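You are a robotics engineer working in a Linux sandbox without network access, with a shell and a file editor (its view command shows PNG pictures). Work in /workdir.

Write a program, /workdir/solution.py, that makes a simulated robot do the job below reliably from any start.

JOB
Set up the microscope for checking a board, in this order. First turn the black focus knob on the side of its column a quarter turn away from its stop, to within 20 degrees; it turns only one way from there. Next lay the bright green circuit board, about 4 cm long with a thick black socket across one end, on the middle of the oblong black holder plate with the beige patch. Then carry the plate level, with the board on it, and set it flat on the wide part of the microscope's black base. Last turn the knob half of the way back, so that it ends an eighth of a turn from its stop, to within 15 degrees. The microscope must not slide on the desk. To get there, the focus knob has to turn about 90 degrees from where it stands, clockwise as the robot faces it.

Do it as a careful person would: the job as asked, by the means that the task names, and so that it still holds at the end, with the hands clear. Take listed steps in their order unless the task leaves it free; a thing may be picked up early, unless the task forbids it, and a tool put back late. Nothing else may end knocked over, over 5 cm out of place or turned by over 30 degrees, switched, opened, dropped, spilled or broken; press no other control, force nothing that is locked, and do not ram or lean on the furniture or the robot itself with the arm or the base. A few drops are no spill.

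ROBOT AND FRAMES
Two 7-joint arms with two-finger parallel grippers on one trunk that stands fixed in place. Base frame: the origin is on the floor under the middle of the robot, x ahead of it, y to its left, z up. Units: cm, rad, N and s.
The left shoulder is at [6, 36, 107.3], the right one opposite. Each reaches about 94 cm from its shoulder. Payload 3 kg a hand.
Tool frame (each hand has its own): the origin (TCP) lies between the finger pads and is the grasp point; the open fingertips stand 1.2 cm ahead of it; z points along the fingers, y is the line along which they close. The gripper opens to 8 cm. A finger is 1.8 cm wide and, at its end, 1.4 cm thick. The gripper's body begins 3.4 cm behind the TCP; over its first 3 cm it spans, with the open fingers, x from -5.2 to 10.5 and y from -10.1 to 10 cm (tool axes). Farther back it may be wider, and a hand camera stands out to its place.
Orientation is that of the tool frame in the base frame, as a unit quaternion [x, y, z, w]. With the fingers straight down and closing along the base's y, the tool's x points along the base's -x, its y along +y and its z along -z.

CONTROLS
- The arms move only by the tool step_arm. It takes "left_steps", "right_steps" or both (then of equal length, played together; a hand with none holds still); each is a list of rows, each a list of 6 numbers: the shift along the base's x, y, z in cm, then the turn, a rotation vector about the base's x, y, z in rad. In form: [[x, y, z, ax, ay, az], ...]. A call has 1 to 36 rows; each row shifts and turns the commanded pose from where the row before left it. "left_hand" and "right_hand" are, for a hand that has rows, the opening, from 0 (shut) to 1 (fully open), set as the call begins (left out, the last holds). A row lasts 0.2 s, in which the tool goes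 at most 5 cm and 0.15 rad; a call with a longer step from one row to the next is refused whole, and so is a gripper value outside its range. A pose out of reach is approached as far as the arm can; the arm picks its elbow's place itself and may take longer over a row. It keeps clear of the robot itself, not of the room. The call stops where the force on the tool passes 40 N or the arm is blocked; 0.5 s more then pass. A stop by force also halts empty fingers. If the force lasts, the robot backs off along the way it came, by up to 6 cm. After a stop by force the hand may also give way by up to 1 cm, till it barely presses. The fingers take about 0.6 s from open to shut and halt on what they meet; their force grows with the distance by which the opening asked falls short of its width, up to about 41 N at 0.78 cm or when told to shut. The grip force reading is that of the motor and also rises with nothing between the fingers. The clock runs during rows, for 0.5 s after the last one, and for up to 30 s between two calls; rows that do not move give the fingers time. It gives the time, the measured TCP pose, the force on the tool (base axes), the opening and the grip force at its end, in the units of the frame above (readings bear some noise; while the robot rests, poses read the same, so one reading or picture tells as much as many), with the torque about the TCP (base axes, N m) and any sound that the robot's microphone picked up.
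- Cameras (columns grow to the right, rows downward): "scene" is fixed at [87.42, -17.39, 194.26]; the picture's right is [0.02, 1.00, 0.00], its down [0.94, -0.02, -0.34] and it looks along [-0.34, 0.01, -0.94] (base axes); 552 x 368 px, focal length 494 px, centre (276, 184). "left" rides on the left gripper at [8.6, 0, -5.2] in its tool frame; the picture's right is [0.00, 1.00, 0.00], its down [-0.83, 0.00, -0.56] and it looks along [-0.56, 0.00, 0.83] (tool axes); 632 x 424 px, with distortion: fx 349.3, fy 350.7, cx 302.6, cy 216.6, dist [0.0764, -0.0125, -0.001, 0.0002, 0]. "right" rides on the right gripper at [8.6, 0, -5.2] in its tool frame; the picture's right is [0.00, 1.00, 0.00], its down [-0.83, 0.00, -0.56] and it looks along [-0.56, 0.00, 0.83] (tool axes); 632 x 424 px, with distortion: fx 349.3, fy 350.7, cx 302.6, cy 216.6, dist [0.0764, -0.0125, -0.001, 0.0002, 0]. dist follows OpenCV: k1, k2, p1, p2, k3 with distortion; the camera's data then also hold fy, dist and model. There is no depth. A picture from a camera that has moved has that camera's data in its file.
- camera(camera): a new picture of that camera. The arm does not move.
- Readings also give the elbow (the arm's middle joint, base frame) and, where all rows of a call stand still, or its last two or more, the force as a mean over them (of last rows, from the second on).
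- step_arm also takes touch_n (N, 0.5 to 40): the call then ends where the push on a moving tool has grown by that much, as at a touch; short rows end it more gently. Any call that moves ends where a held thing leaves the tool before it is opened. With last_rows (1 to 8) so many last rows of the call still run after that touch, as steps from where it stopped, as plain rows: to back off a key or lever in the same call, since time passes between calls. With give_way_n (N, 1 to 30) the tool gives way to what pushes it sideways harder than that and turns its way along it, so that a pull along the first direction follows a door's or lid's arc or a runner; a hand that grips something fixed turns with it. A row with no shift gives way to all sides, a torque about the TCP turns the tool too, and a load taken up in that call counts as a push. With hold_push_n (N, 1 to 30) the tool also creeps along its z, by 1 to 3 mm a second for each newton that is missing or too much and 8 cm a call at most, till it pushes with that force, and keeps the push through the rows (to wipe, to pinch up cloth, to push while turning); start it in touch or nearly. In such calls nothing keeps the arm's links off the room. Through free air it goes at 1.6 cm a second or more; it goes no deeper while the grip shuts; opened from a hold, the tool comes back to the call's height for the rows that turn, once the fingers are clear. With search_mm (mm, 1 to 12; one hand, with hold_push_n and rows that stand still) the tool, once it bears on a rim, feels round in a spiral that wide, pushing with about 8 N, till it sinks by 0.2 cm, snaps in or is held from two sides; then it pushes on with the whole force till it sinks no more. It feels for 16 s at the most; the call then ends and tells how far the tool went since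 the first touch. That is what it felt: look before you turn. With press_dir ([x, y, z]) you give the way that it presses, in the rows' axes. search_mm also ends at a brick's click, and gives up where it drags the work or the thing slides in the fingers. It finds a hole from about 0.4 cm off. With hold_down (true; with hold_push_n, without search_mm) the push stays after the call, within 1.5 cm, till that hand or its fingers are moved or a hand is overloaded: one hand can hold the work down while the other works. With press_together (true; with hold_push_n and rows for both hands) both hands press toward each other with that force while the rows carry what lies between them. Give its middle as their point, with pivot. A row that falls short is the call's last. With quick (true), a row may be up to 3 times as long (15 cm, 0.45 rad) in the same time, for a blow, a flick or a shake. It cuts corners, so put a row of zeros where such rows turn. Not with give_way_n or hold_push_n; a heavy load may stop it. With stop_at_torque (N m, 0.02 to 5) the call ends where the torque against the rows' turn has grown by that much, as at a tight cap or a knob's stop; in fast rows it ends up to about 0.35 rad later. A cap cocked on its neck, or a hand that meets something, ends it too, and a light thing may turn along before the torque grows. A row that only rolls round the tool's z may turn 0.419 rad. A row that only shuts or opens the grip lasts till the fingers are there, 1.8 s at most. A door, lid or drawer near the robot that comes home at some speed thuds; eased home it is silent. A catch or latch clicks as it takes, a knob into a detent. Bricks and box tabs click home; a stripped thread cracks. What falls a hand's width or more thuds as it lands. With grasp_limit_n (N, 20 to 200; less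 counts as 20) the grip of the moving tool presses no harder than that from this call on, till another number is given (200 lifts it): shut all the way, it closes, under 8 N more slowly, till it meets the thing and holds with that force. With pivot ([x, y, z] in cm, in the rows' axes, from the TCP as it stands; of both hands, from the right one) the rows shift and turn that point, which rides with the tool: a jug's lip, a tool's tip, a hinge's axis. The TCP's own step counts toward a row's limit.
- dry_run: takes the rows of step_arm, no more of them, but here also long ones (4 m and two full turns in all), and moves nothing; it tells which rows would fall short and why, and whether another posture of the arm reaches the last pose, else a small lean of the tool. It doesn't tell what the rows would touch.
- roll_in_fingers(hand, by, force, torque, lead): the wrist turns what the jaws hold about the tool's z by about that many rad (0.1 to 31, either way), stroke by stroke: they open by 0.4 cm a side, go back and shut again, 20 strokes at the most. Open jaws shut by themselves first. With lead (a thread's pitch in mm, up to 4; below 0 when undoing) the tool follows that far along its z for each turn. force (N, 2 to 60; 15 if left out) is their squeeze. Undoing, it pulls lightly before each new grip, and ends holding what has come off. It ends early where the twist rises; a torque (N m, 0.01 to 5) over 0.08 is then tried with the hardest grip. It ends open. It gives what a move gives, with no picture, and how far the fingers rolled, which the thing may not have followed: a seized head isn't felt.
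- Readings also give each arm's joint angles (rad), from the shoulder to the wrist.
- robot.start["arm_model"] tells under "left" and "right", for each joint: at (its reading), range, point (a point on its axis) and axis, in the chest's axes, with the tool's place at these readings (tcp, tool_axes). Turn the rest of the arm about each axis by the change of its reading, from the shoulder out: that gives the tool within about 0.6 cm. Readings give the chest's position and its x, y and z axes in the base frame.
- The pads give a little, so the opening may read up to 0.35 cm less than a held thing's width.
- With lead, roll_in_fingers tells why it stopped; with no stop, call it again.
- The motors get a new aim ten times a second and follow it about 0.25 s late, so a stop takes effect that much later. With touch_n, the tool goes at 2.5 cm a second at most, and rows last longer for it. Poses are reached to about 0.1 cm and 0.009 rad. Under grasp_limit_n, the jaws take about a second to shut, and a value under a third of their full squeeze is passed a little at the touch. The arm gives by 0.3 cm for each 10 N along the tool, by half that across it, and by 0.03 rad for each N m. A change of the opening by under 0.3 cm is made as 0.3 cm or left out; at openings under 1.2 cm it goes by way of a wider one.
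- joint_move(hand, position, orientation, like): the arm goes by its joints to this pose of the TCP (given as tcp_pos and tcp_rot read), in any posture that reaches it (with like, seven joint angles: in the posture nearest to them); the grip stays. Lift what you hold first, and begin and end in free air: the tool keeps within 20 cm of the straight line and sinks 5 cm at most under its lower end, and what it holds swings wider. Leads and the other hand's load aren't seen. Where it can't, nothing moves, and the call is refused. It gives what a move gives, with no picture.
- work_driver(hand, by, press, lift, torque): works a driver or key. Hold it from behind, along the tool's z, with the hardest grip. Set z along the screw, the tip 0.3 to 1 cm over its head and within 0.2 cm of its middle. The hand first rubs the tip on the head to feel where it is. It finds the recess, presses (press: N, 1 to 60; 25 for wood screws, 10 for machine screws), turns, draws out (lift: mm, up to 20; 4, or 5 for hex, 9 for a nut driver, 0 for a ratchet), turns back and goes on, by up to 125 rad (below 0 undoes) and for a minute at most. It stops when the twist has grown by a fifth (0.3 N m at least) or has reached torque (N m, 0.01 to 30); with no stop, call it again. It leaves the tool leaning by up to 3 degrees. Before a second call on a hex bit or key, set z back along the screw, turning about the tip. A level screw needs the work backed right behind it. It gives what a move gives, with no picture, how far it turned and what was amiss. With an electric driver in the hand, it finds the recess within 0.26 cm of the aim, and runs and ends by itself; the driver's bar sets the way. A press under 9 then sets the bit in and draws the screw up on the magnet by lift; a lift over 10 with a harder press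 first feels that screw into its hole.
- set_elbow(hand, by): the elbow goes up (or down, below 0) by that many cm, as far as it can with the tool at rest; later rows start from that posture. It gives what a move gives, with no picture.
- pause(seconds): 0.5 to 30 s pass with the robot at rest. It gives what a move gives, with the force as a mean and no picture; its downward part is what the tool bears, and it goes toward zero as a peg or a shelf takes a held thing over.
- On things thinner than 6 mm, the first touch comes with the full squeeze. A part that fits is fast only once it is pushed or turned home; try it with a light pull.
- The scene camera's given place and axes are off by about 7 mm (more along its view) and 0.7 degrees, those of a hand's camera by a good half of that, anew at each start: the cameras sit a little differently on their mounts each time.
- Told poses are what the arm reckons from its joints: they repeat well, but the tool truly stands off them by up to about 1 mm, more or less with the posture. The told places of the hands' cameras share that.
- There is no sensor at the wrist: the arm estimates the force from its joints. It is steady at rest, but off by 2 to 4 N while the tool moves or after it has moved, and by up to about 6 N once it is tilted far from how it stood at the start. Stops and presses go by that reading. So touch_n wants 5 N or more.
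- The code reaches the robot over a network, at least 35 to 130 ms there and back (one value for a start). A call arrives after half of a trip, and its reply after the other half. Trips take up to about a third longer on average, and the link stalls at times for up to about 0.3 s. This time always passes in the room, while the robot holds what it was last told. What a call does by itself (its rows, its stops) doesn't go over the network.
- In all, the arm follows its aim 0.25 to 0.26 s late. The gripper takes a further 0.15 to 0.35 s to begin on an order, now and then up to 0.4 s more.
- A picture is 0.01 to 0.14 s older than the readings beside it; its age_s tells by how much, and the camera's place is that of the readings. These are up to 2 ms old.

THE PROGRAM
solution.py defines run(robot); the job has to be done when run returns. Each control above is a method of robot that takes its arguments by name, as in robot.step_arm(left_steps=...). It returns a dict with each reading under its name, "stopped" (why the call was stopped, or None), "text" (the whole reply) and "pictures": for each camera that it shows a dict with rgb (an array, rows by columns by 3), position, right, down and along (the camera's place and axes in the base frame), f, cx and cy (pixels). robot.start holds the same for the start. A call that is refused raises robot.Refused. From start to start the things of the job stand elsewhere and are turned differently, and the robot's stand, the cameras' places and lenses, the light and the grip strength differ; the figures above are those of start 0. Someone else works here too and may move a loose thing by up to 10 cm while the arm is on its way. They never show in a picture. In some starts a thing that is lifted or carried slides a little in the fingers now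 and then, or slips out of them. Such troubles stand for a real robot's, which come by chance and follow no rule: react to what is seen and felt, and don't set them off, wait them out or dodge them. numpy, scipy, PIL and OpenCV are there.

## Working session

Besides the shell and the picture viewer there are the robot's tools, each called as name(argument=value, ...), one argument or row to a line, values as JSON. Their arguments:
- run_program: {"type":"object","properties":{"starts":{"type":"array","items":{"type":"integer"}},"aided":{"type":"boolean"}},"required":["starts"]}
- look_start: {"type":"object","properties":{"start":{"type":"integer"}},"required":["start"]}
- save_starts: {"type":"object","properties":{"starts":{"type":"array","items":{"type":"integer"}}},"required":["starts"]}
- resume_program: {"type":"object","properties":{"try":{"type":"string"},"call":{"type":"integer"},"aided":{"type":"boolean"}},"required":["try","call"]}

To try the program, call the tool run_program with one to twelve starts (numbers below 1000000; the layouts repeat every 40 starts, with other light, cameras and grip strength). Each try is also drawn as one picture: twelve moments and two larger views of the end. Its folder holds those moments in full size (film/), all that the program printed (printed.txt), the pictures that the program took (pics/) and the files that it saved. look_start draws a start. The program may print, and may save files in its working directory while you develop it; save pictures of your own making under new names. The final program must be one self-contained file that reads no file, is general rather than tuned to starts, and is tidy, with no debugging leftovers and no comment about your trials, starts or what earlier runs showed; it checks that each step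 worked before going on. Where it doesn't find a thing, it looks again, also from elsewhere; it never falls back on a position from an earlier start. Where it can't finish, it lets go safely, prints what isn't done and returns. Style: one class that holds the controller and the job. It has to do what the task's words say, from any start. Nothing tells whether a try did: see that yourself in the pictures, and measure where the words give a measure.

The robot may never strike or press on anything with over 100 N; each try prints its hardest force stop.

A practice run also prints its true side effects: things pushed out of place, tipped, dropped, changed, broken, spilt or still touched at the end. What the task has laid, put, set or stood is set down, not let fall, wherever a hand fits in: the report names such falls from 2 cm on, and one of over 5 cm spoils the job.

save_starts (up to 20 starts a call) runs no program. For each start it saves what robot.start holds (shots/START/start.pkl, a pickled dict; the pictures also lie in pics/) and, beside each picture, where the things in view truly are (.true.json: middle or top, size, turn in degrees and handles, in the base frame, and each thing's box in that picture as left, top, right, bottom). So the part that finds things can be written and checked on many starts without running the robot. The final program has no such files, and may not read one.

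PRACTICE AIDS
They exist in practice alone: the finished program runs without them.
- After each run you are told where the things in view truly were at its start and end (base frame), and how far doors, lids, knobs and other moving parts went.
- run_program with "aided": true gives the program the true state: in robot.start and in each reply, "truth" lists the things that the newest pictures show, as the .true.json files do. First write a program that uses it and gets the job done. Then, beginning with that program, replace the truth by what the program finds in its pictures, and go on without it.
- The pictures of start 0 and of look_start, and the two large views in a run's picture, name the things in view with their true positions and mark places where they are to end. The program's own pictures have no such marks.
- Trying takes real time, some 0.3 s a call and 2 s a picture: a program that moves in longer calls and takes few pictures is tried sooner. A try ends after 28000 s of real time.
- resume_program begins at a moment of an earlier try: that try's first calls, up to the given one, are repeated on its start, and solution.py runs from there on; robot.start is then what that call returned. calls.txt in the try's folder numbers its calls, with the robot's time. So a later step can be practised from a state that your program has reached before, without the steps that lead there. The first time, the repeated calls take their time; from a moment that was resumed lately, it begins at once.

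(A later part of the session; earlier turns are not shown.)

View /workdir/pics/sc0.png

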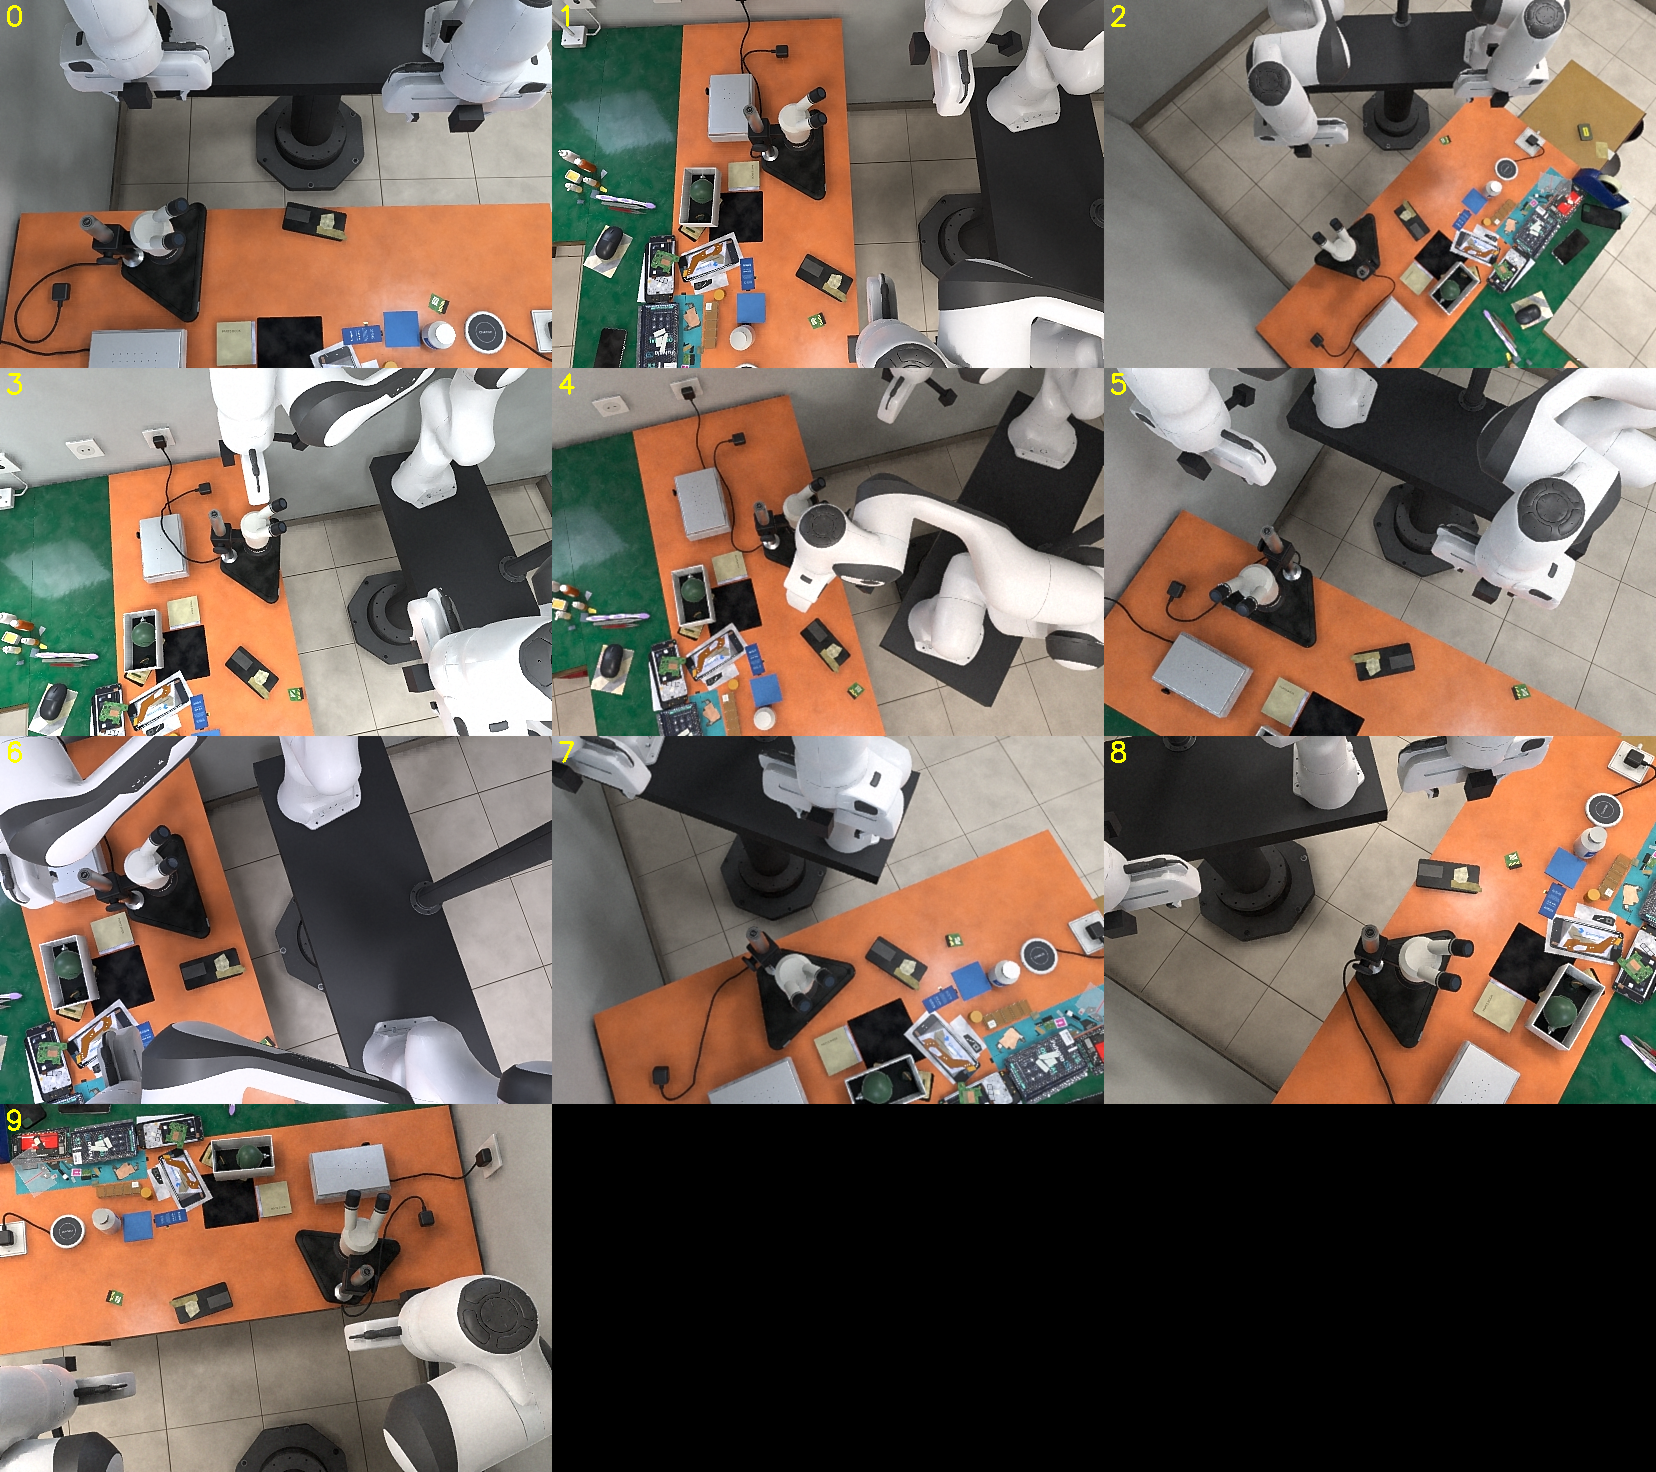

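View /workdir/pics/sc1.png

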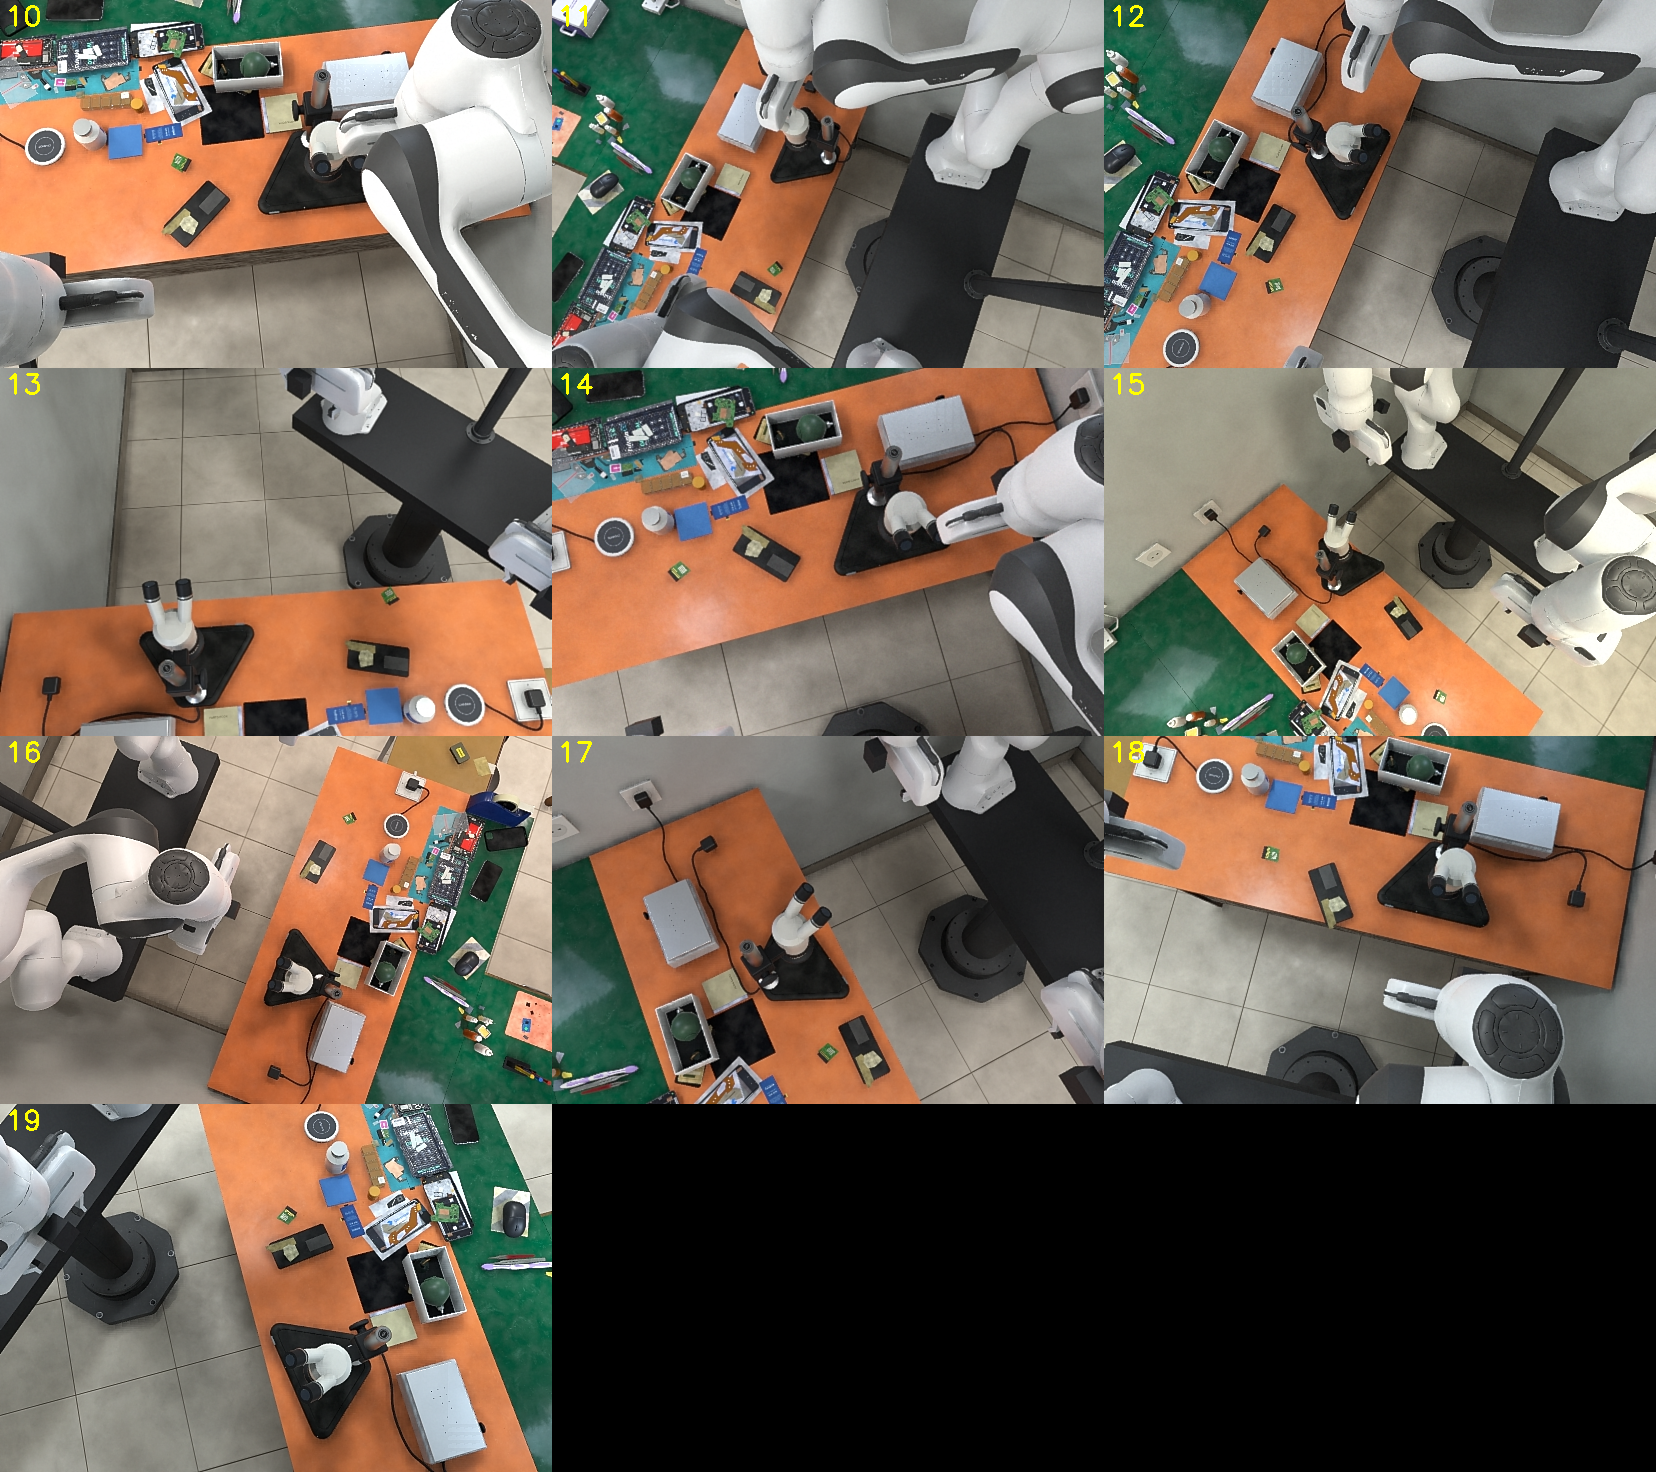

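View /workdir/pics/sc2.png

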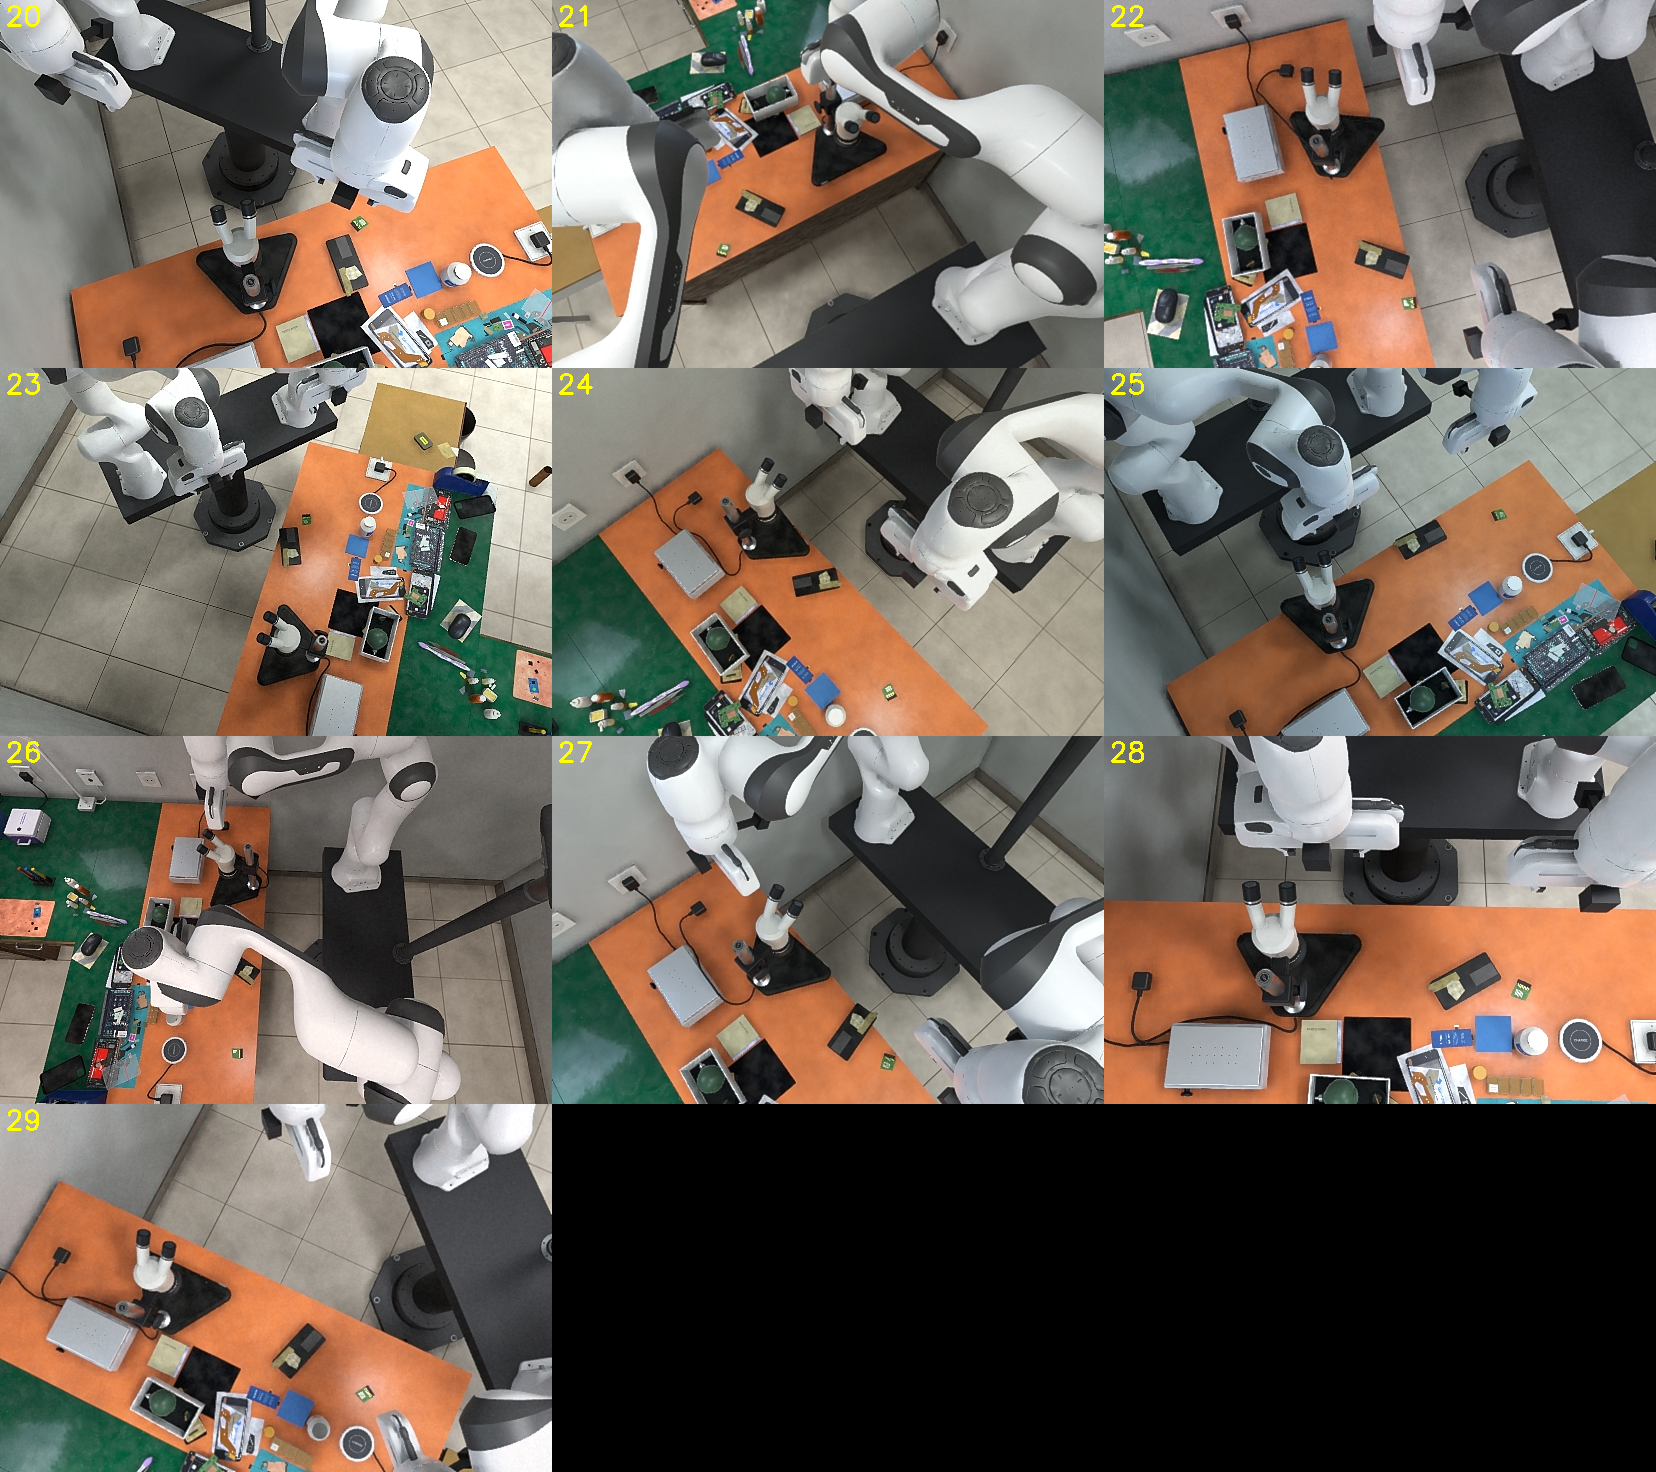

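View /workdir/pics/sc3.png

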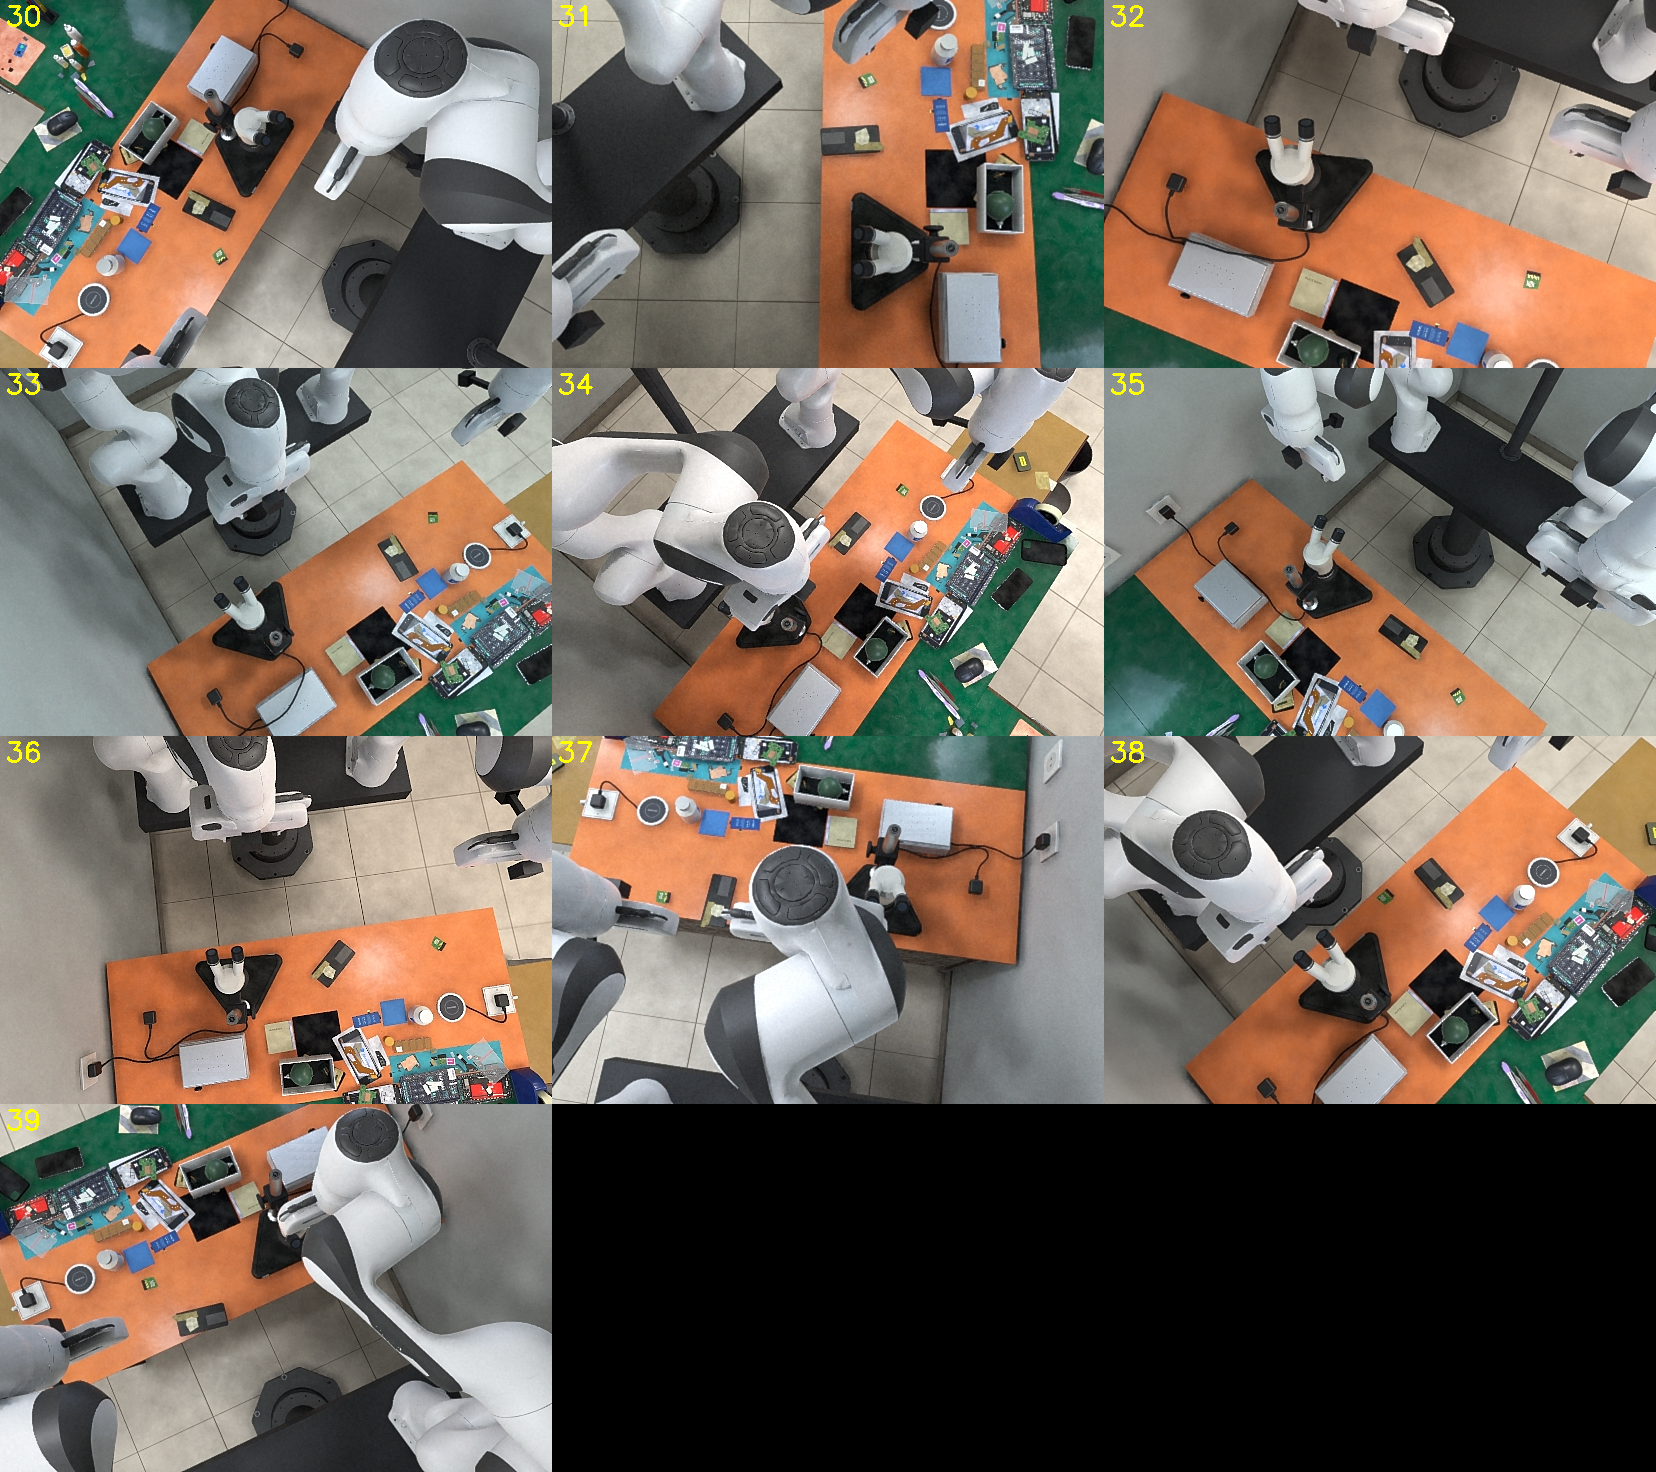

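```bash
mkdir -p /workdir/dev && cd /workdir && cat > dev/kin.py <<'E'
import numpy as np
from scipy.spatial.transform import Rotation as Rot
def unit(v):
    v=np.asarray(v,float); return v/np.linalg.norm(v,axis=-1,keepdims=True)
def skew(a): return np.array([[0,-a[2],a[1]],[a[2],0,-a[0]],[-a[1],a[0],0]])
class Arm:
    def __init__(s,start,side):
        m=start['arm_model'][side]; C=np.array(start['chest axes']).T; c=np.array(start['chest position'])
        s.at=np.array(m['at']); s.lo,s.hi=np.array(m['range']).T
        s.pt=np.array(m['point'])@C.T+c; s.ax=unit(np.array(m['axis'])@C.T)
        s.tcp=C@np.array(m['tcp'])+c; s.R=Rot.from_matrix(C@np.array(m['tool_axes']).T).as_matrix()
        s.K=[skew(a) for a in s.ax]
    def fk(s,q):
        q=np.atleast_2d(q); n=len(q); R=np.tile(np.eye(3),(n,1,1)); t=np.zeros((n,3)); P=[];A=[];Rs=[]
        for j in range(7):
            p=R@s.pt[j]+t; P.append(p); A.append(R@s.ax[j])
            d=(q[:,j]-s.at[j])[:,None,None]; K=s.K[j]
            R=R@(np.eye(3)+np.sin(d)*K+(1-np.cos(d))*(K@K)); t=p-R@s.pt[j]; Rs.append(R)
        return R@s.tcp+t,R@s.R,np.stack(P,1),np.stack(A,1)
    def ik(s,p,R,q,it=60,margin=0.03):
        q=np.array(np.atleast_2d(q),float)
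        for _ in range(it):
            x,Rx,P,A=s.fk(q)
            e=np.concatenate([(p-x)/30,Rot.from_matrix(R@Rx.transpose(0,2,1)).as_rotvec()],1)
            J=np.concatenate([np.cross(A,x[:,None]-P)/30,A],2).transpose(0,2,1)
            lam=1e-4+0.05*np.sum(e*e,1)[:,None,None]
            dq=(J.transpose(0,2,1)@np.linalg.solve(J@J.transpose(0,2,1)+lam*np.eye(6),e[...,None]))[...,0]
            q=np.clip(q+np.clip(dq,-.4,.4),s.lo+margin,s.hi-margin)
        x,Rx,P,A=s.fk(q)
        err=np.linalg.norm(p-x,axis=1)+30*np.linalg.norm(Rot.from_matrix(R@Rx.transpose(0,2,1)).as_rotvec(),axis=1)
        return q,err
E
python3 - <<'E'
import sys; sys.path.insert(0,'/workdir/dev')
from kin import *
import pickle
np.set_printoptions(precision=3,suppress=True,linewidth=160)
for s in (0,5):
  d=pickle.load(open(f'/workdir/shots/{s}/start.pkl','rb'))
  for side in ('left','right'):
    a=Arm(d,side)
    x,R,P,A=a.fk(np.zeros(7))
    print(side,x,R[0].T.ravel()); print(np.hstack([P[0],A[0]]))
for s in range(0,40,3):
  d=pickle.load(open(f'/workdir/shots/{s}/start.pkl','rb'))
  print(s,d['left_tcp_pos'],d['right_tcp_pos'],d['left_tcp_rot'],d['chest position'],[ (round(p['f'],1),p['cx'],p['cy'],p['rgb'].shape[:2]) for p in d['pictures'].values()], d['pictures']['left']['dist'][:2])
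E
```

```text
left [[ -2.809  36.005 198.006]] [ 1.  0.  0. -0.  1. -0. -0.  0.  1.]
[[  5.99   36.    107.31    0.      0.     -1.   ]
 [  5.99   36.    107.31   -0.      1.      0.   ]
 [  5.989  36.    138.908  -0.     -0.     -1.   ]
 [ 14.238  36.001 138.91   -0.      1.      0.   ]
 [  5.992  36.001 177.314   0.     -0.     -1.   ]
 [  5.992  36.001 177.314  -0.      1.     -0.   ]
 [ -2.802  36.004 188.006   0.     -0.     -1.   ]]
right [[ -2.819 -36.003 198.005]] [ 1. -0.  0.  0.  1.  0. -0. -0.  1.]
[[  5.99  -36.    107.31    0.      0.      1.   ]
 [  5.99  -36.    107.31   -0.      1.      0.   ]
 [  5.988 -36.    138.908  -0.      0.      1.   ]
 [ 14.237 -36.    138.907   0.      1.      0.   ]
 [  5.983 -36.003 177.305  -0.     -0.      1.   ]
 [  5.983 -36.003 177.305  -0.      1.      0.   ]
 [ -2.819 -36.001 188.005  -0.     -0.      1.   ]]
left [[ -2.83   36.001 197.987]] [ 1.  0.  0. -0.  1. -0. -0.  0.  1.]
[[  5.976  36.002 107.3     0.      0.     -1.   ]
 [  5.976  36.002 107.3    -0.      1.      0.   ]
 [  5.97   36.004 138.898   0.      0.     -1.   ]
 [ 14.225  36.009 138.897  -0.      1.      0.   ]
 [  5.974  36.006 177.296   0.      0.     -1.   ]
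 [  5.974  36.006 177.296  -0.      1.     -0.   ]
 [ -2.822  36.001 187.987   0.     -0.     -1.   ]]
right [[ -2.79  -36.001 197.984]] [ 1.  0.  0. -0.  1. -0. -0.  0.  1.]
[[  6.004 -35.998 107.3     0.      0.      1.   ]
 [  6.004 -35.998 107.3    -0.      1.      0.   ]
 [  6.    -35.993 138.897   0.     -0.      1.   ]
 [ 14.258 -35.994 138.9    -0.      1.     -0.   ]
 [  6.01  -35.993 177.294  -0.      0.      1.   ]
 [  6.01  -35.993 177.294  -0.      1.     -0.   ]
 [ -2.789 -35.997 187.984  -0.      0.      1.   ]]
0 [54.88, 8.22, 129.55] [48.43, -35.66, 125.49] [0.0, 1.0, 0.0, 0.0] [-0.01, 0.0, 107.31] [(494.1, 276.0, 184.0, (368, 552)), (349.3, 302.6, 216.6, (424, 632)), (349.3, 302.6, 216.6, (424, 632))] [ 0.076 -0.013]
3 [43.17, 22.23, 131.25] [62.74, -20.25, 125.82] [-0.001, 1.0, 0.0, 0.0] [-0.01, 0.01, 107.31] [(366.6, 276.0, 184.0, (368, 552)), (349.3, 302.6, 216.6, (424, 632)), (349.3, 302.6, 216.6, (424, 632))] [ 0.076 -0.013]
6 [49.32, 17.08, 125.84] [56.13, -22.6, 124.17] [0.0, 1.0, 0.0, 0.0] [0.0, 0.01, 107.29] [(451.8, 276.0, 184.0, (368, 552)), (349.3, 302.6, 216.6, (424, 632)), (349.3, 302.6, 216.6, (424, 632))] [ 0.076 -0.013]
9 [51.37, 31.17, 124.44] [53.48, -20.2, 130.11] [0.0, 1.0, 0.0, 0.0] [-0.01, -0.01, 107.29] [(464.6, 276.0, 184.0, (368, 552)), (349.3, 302.6, 216.6, (424, 632)), (349.3, 302.6, 216.6, (424, 632))] [ 0.076 -0.013]
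12 [52.75, 28.2, 132.85] [62.38, -26.07, 127.37] [-0.001, 1.0, 0.002, -0.001] [0.01, 0.01, 107.31] [(408.2, 276.0, 184.0, (368, 552)), (349.3, 302.6, 216.6, (424, 632)), (349.3, 302.6, 216.6, (424, 632))] [ 0.076 -0.013]
15 [59.63, 30.64, 130.75] [52.51, -23.59, 131.14] [0.0, 1.0, 0.0, 0.0] [-0.0, -0.0, 107.31] [(320.6, 276.0, 184.0, (368, 552)), (349.3, 302.6, 216.6, (424, 632)), (349.3, 302.6, 216.6, (424, 632))] [ 0.076 -0.013]
18 [56.1, 24.57, 129.88] [45.86, -23.78, 125.47] [0.0, 1.0, 0.0, -0.001] [0.01, 0.0, 107.32] [(456.2, 276.0, 184.0, (368, 552)), (349.3, 302.6, 216.6, (424, 632)), (349.3, 302.6, 216.6, (424, 632))] [ 0.076 -0.013]
21 [51.78, 14.28, 133.88] [58.83, -24.09, 126.53] [-0.001, 1.0, 0.0, 0.0] [0.02, 0.01, 107.31] [(358.8, 276.0, 184.0, (368, 552)), (349.3, 302.6, 216.6, (424, 632)), (349.3, 302.6, 216.6, (424, 632))] [ 0.076 -0.013]
24 [57.87, 23.63, 128.97] [46.36, -14.37, 124.85] [0.0, 1.0, 0.0, 0.0] [-0.01, -0.01, 107.31] [(365.8, 276.0, 184.0, (368, 552)), (349.3, 302.6, 216.6, (424, 632)), (349.3, 302.6, 216.6, (424, 632))] [ 0.076 -0.013]
27 [55.26, 31.28, 124.68] [62.05, -23.74, 123.32] [0.0, 1.0, 0.0, 0.0] [0.01, 0.0, 107.32] [(378.6, 276.0, 184.0, (368, 552)), (349.3, 302.6, 216.6, (424, 632)), (349.3, 302.6, 216.6, (424, 632))] [ 0.076 -0.013]
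30 [55.79, 28.35, 125.59] [49.16, -15.9, 131.38] [-0.001, 1.0, 0.0, 0.0] [-0.0, -0.01, 107.31] [(368.8, 276.0, 184.0, (368, 552)), (349.3, 302.6, 216.6, (424, 632)), (349.3, 302.6, 216.6, (424, 632))] [ 0.076 -0.013]
33 [58.94, 29.74, 126.38] [47.7, -20.04, 128.96] [0.0, 1.0, 0.0, 0.0] [-0.0, -0.01, 107.29] [(365.4, 276.0, 184.0, (368, 552)), (349.3, 302.6, 216.6, (424, 632)), (349.3, 302.6, 216.6, (424, 632))] [ 0.076 -0.013]
36 [58.94, 33.58, 133.38] [47.34, -10.54, 131.89] [-0.001, 1.0, 0.001, 0.0] [0.0, 0.01, 107.31] [(366.9, 276.0, 184.0, (368, 552)), (349.3, 302.6, 216.6, (424, 632)), (349.3, 302.6, 216.6, (424, 632))] [ 0.076 -0.013]
39 [54.53, 23.47, 129.99] [59.77, -25.21, 125.11] [0.0, 1.0, 0.0, 0.0] [0.01, 0.01, 107.29] [(386.7, 276.0, 184.0, (368, 552)), (349.3, 302.6, 216.6, (424, 632)), (349.3, 302.6, 216.6, (424, 632))] [ 0.076 -0.013]
```

```bash
cd /workdir && cat > dev/ex.py <<'E'
import sys,pickle,numpy as np
from kin import *
CAM_P=np.array([8.6,0,-5.2]); CAM_R=np.array([[0,1,0],[-0.8274,0,-0.5617],[-0.5617,0,0.8274]]).T
class Ex:
    def __init__(s,robot):
        s.r=robot; s.st=robot.start; s.log=[]; s.arm={h:Arm(robot.start,h) for h in('left','right')}; s.pics=[]
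    def pose(s,h): return np.array(s.st[h+'_tcp_pos']),Rot.from_quat(s.st[h+'_tcp_rot']).as_matrix()
    def call(s,name,**k):
        r=getattr(s.r,name)(**k)
        if 'left_tcp_pos' in r: s.st=r
        s.log.append((name,k,{a:b for a,b in r.items() if a!='pictures'})); return r
    def rows(s,h,p,R,step=4.5,turn=0.14):
        p0,R0=s.pose(h); d=np.array(p)-p0; w=Rot.from_matrix(R@R0.T).as_rotvec()
        n=max(1,int(np.ceil(max(np.linalg.norm(d)/step,np.linalg.norm(w)/turn))))
        return [list(map(float,np.r_[d,w]/n))]*n
    def go(s,h,p,R,step=4.5,turn=0.14,**k):
        rows=s.rows(h,p,R,step,turn)
        for i in range(0,len(rows),36):
            r=s.call('step_arm',**{h+'_steps':rows[i:i+36]},**k)
            if r['stopped']: print('STOP',r['stopped']); break
        print('go',h,np.round(p,1),'err',np.round(s.pose(h)[0]-p,2),np.round(Rot.from_matrix(R@s.pose(h)[1].T).magnitude(),3),'q',s.st[h+'_joint angles'],'F',s.st[h+'_contact_force'])
        return r
    def lookpose(s,c,t,down=(0,0,1)):
        a=unit(np.array(t,float)-c); d=np.array(down,float); d=unit(d-a*(a@d)); Rc=np.stack([np.cross(d,a),d,a],1)
        R=Rot.from_matrix(Rc@CAM_R.T).as_matrix(); return np.array(c)-R@CAM_P,R
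    def snap(s,h,cam=None):
        r=s.call('camera',camera=cam or h); p=dict(r['pictures'][cam or h]); p['tcp']=s.pose(h); p['hand']=h;p['cam']=cam or h; p['truth']=r.get('truth'); p['width']=s.st[h+'_grip_width']; s.pics.append(p); return r
    def save(s): pickle.dump(dict(log=s.log,pics=s.pics,start=s.r.start),open('data.pkl','wb'))
DOWN=np.array([[-1,0,0],[0,1,0],[0,0,-1.]]).T
def Rz(a): return Rot.from_euler('z',a,degrees=True).as_matrix()
E
cat > solution.py <<'E'
import sys; sys.path.insert(0,'/workdir/dev')
from ex import *
def run(robot):
    e=Ex(robot)
    print(robot.start.keys()); print(robot.start.get('truth'))
    e.go('right',[40,-50,130],DOWN)
    try:
        M=np.array([56,-26.6,0])
        for c,t in [((50,5,115),(57,-26,90)),((56,2,97),(57,-26,92)),((60.9,-6,98),(60.9,-22.4,96)),((52,-8,100),(60.9,-22.4,96)),((40,-4,98),(56,-26,88)),((45,0,88),(56,-26,82)),((45,0,110),(56,-26,85))]:
            p,R=e.lookpose(np.array(c,float),t)
            r=e.call('dry_run',left_steps=e.rows('left',p,R)); print(r['text'])
            r=e.go('left',p,R); print(list(r['pictures']))
            r=e.snap('left')
        print(r.keys(), r['text'])
        e.go('left',[45,25,125],DOWN)
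        for c,t in [((42,-26,128),(56,-26,76)),((28,-26.6,118),(56,-26.6,90)),((30,-45,112),(56,-26.6,88)),((50,-54,105),(56,-26.6,90)),((56,-54,96),(56,-26.6,90))]:
            p,R=e.lookpose(np.array(c,float),t)
            r=e.call('dry_run',right_steps=e.rows('right',p,R)); print(r['text'])
            r=e.go('right',p,R)
            r=e.snap('right')
    finally:
        e.save()
E
```

```text
(no output)
```

run_program(
  starts=[28],
  aided=true,
)

```text
start 28: the program ran to its end; ended at 27 s after 38 calls; force stops 0; side effects: none; picture: runs/004_start28/film.png
truly, at the start (base frame, cm): focus knob middle [60.9, -22.4, 96.0], turned to -0.0 degrees (shut 0.0, open 300.0); green test board middle [57.3, 24.0, 76.3], turned 156.0 degrees; board holder top [55.6, 11.6, 76.8], turned -60.0 degrees; black board holder middle [55.3, 11.4, 76.5], turned -60.0 degrees; stereo microscope middle [54.4, -26.6, 92.6], turned 180.0 degrees; microscope light key middle [60.9, -26.5, 109.4], slid to -0.0 (shut 0.0, open 0.2); microscope head middle [52.7, -27.1, 97.2], slid to -0.0 (shut 0.0, open 5.0)
truly, at the end (base frame, cm): focus knob middle [60.9, -22.4, 96.0], turned to -0.0 degrees (shut 0.0, open 300.0); green test board middle [57.3, 24.0, 76.3], turned 156.0 degrees; board holder top [55.6, 11.6, 76.8], turned -60.0 degrees; black board holder middle [55.3, 11.4, 76.5], turned -60.0 degrees; stereo microscope middle [54.4, -26.6, 92.6], turned 180.0 degrees; microscope head middle [52.7, -27.1, 97.2], slid to -0.0 (shut 0.0, open 5.0); microscope light key middle [60.9, -26.5, 109.4], slid to -0.0 (shut 0.0, open 0.2); stereo microscope cord middle [65.7, -46.3, 76.9]; screen heating plate middle [72.5, -41.5, 79.2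], turned 90.0 degrees; heating plate knob middle [80.1, -47.5, 78.8], turned to 0.0 degrees (shut 0.0, open 90.0); screen heating plate cord middle [69.2, -65.3, 78.3]; screen heating plate plug middle [68.0, -73.8, 90.0], turned -180.0 degrees; beige pocket book middle [69.1, -20.5, 76.5], turned 91.0 degrees; green rubber blower middle [80.2, -16.4, 80.5], turned 93.0 degrees; white card box middle [80.8, -13.9, 79.4], turned 88.0 degrees; dark foam liner middle [80.8, -13.9, 76.9], turned 88.0 degrees
truly, parts that move: focus knob turns from 0 (shut) to 300 (open) degrees: -0 at the start, -0 to -0 on the way, -0 at the end; microscope light key slides from 0 (shut) to 2 (open) mm: -0 at the start, -0 to -0 on the way, -0 at the end; microscope head slides from 0 (shut) to 50 (open) mm: -0 at the start, -0 to -0 on the way, -0 at the end; alcohol pump dish slides from 0 (shut) to 6 (open) mm: -0 at the start, -0 to -0 on the way, -0 at the end; heating plate knob turns from 0 (shut) to 90 (open) degrees: 0 at the start, 0 to 0 on the way, 0 at the end
]}, {'name': 'microscope light key', 'centre': [60.9, -26.5, 109.4], 'handles': [[60.9, -26.5, 109.5]], 'moves': 'slides', 'axis': [0.0, 0.0, -1.0], 'now': -0.0, 'shut_open': [0.0, 0.2]}, {'name': 'microscope head', 'centre': [52.7, -27.1, 97.2], 'moves': 'slides', 'axis': [0.0, 0.0, 1.0], 'now': -0.0, 'shut_open': [0.0, 5.0]}]
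go right [ 40 -50 130] err [-0.01  0.05 -0.01] 0.0 q [0.068, -0.585, -0.302, 2.012, -0.168, 1.691, -0.206] F [-0.7, 1.7, -0.4]
every row is in reach
go left [ 52.2  -4.5 112.7] err [-0.02 -0.09 -0.01] 0.002 q [0.464, 0.042, 0.218, 1.948, 0.225, 0.92, -0.784] F [2.8, 1.2, 0.4]
[]
every row is in reach
go left [56.3 -7.7 99.5] err [-0.05  0.03  0.04] 0.007 q [0.314, 0.321, 0.356, 2.005, 1.089, 0.569, -1.787] F [1.6, 0.2, -1.1]
[]
every row is in reach
go left [ 60.9 -15.6 101.1] err [ 0.01 -0.01 -0.03] 0.006 q [0.396, 0.539, 0.339, 1.676, 0.935, 0.602, -1.627] F [2.5, 0.6, -1.6]
[]
every row is in reach
go left [ 57.2 -16.4 102. ] err [0.06 0.08 0.06] 0.008 q [0.785, 0.407, 0.07, 1.899, 0.738, 0.134, -0.869] F [1.0, -0.1, 1.0]
[]
every row is in reach
go left [ 45.9 -12.1  98.8] err [-0.12 -0.16 -0.04] 0.006 q [1.08, 0.199, -0.133, 2.293, 0.531, 0.031, -0.513] F [3.0, 0.7, -1.3]
[]
every row is in reach
go left [48.8 -9.  90.2] err [ 0.07  0.08 -0.07] 0.004 q [0.377, 0.443, 0.531, 2.054, 1.951, 0.054, -2.325] F [3.0, -0.2, -0.9]
[]
every row is in reach
go left [ 48.7  -8.9 107.1] err [-0.03 -0.    0.06] 0.005 q [0.892, 0.105, -0.103, 2.004, 0.14, 0.81, -0.461] F [3.1, -0.7, -0.8]
[]
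dict_keys(['stopped', 'text', 'taken', 'truth', 'pictures']) taken
go left [ 45  25 125] err [ 0.03  0.01 -0.04] 0.006 q [0.559, -0.487, -0.216, 2.089, -0.096, 1.527, 0.37] F [1.0, -1.0, 1.2]
every row is in reach
go right [ 48.4 -26.  120.3] err [ 0.01  0.05 -0.01] 0.004 q [0.213, -0.173, -0.012, 1.885, 0.065, 1.754, 0.202] F [-1.6, -1.2, 0.6]
every row is in reach
go right [ 37.4 -26.6 114.5] err [-0.06 -0.09 -0.02] 0.004 q [0.251, -0.871, 0.052, 2.67, -0.012, 1.162, 0.295] F [-1.7, 0.9, -1.4]
every row is in reach
go right [ 38.  -39.3 109.9] err [ 0.06 -0.02 -0.  ] 0.005 q [0.274, -1.009, -0.456, 2.836, -0.218, 0.998, -0.559] F [-0.9, 0.5, -1.1]
every row is in reach
go right [ 52.1 -44.2 104.4] err [ 0.01  0.02 -0.02] 0.004 q [1.0, -0.597, -1.248, 2.382, -0.101, 0.956, -1.485] F [0.3, 0.3, -1.0]
every row is in reach
go right [ 56.  -44.2  98.1] err [-0.07 -0.14  0.08] 0.005 q [1.435, -0.777, -1.703, 2.192, -0.042, 1.042, -1.778] F [-0.1, 2.7, -0.2]
```

```bash
cd /workdir && ls runs/004_start28 runs/004_start28/pics | head -40; cat > dev/sheet.py <<'E'
import pickle,sys,cv2,numpy as np
def sheet(ims,cols,out,scale=1):
    ims=[cv2.resize(i,None,fx=scale,fy=scale,interpolation=cv2.INTER_CUBIC if scale>1 else cv2.INTER_AREA) for i in ims]
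    h=max(i.shape[0] for i in ims); w=max(i.shape[1] for i in ims)
    ims=[cv2.copyMakeBorder(i,0,h-i.shape[0],0,w-i.shape[1],0) for i in ims]
    while len(ims)%cols: ims.append(np.zeros_like(ims[0]))
    cv2.imwrite(out,np.vstack([np.hstack(ims[i:i+cols]) for i in range(0,len(ims),cols)])[...,::-1])
def gam(im,g=0.6): return (255*(im/255.)**g).astype(np.uint8)
if __name__=='__main__':
    d=pickle.load(open(sys.argv[1]+'/data.pkl','rb')); idx=eval(sys.argv[2])
    ims=[]
    for i in idx:
        im=np.ascontiguousarray(gam(d['pics'][i]['rgb'],0.7)[::-1,::-1]); cv2.putText(im,str(i),(5,25),0,0.9,(255,255,0),2); ims.append(im)
    sheet(ims,int(sys.argv[3]) if len(sys.argv)>3 else 2,'/workdir/pics/v.png',float(sys.argv[4]) if len(sys.argv)>4 else 1)
E
python3 dev/sheet.py runs/004_start28 "range(12)" 3
```

```text
runs/004_start28:
calls.txt
data.pkl
film
film.png
pics
printed.txt
solution.py

runs/004_start28/pics:
000_left.json
000_left.png
000_right.json
000_right.png
000_scene.json
000_scene.png
005_left.json
005_left.png
008_left.json
008_left.png
011_left.json
011_left.png
014_left.json
014_left.png
018_left.json
018_left.png
021_left.json
021_left.png
024_left.json
024_left.png
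029_right.json
029_right.png
032_right.json
032_right.png
036_right.json
036_right.png
039_right.json
039_right.png
042_right.json
042_right.png
```

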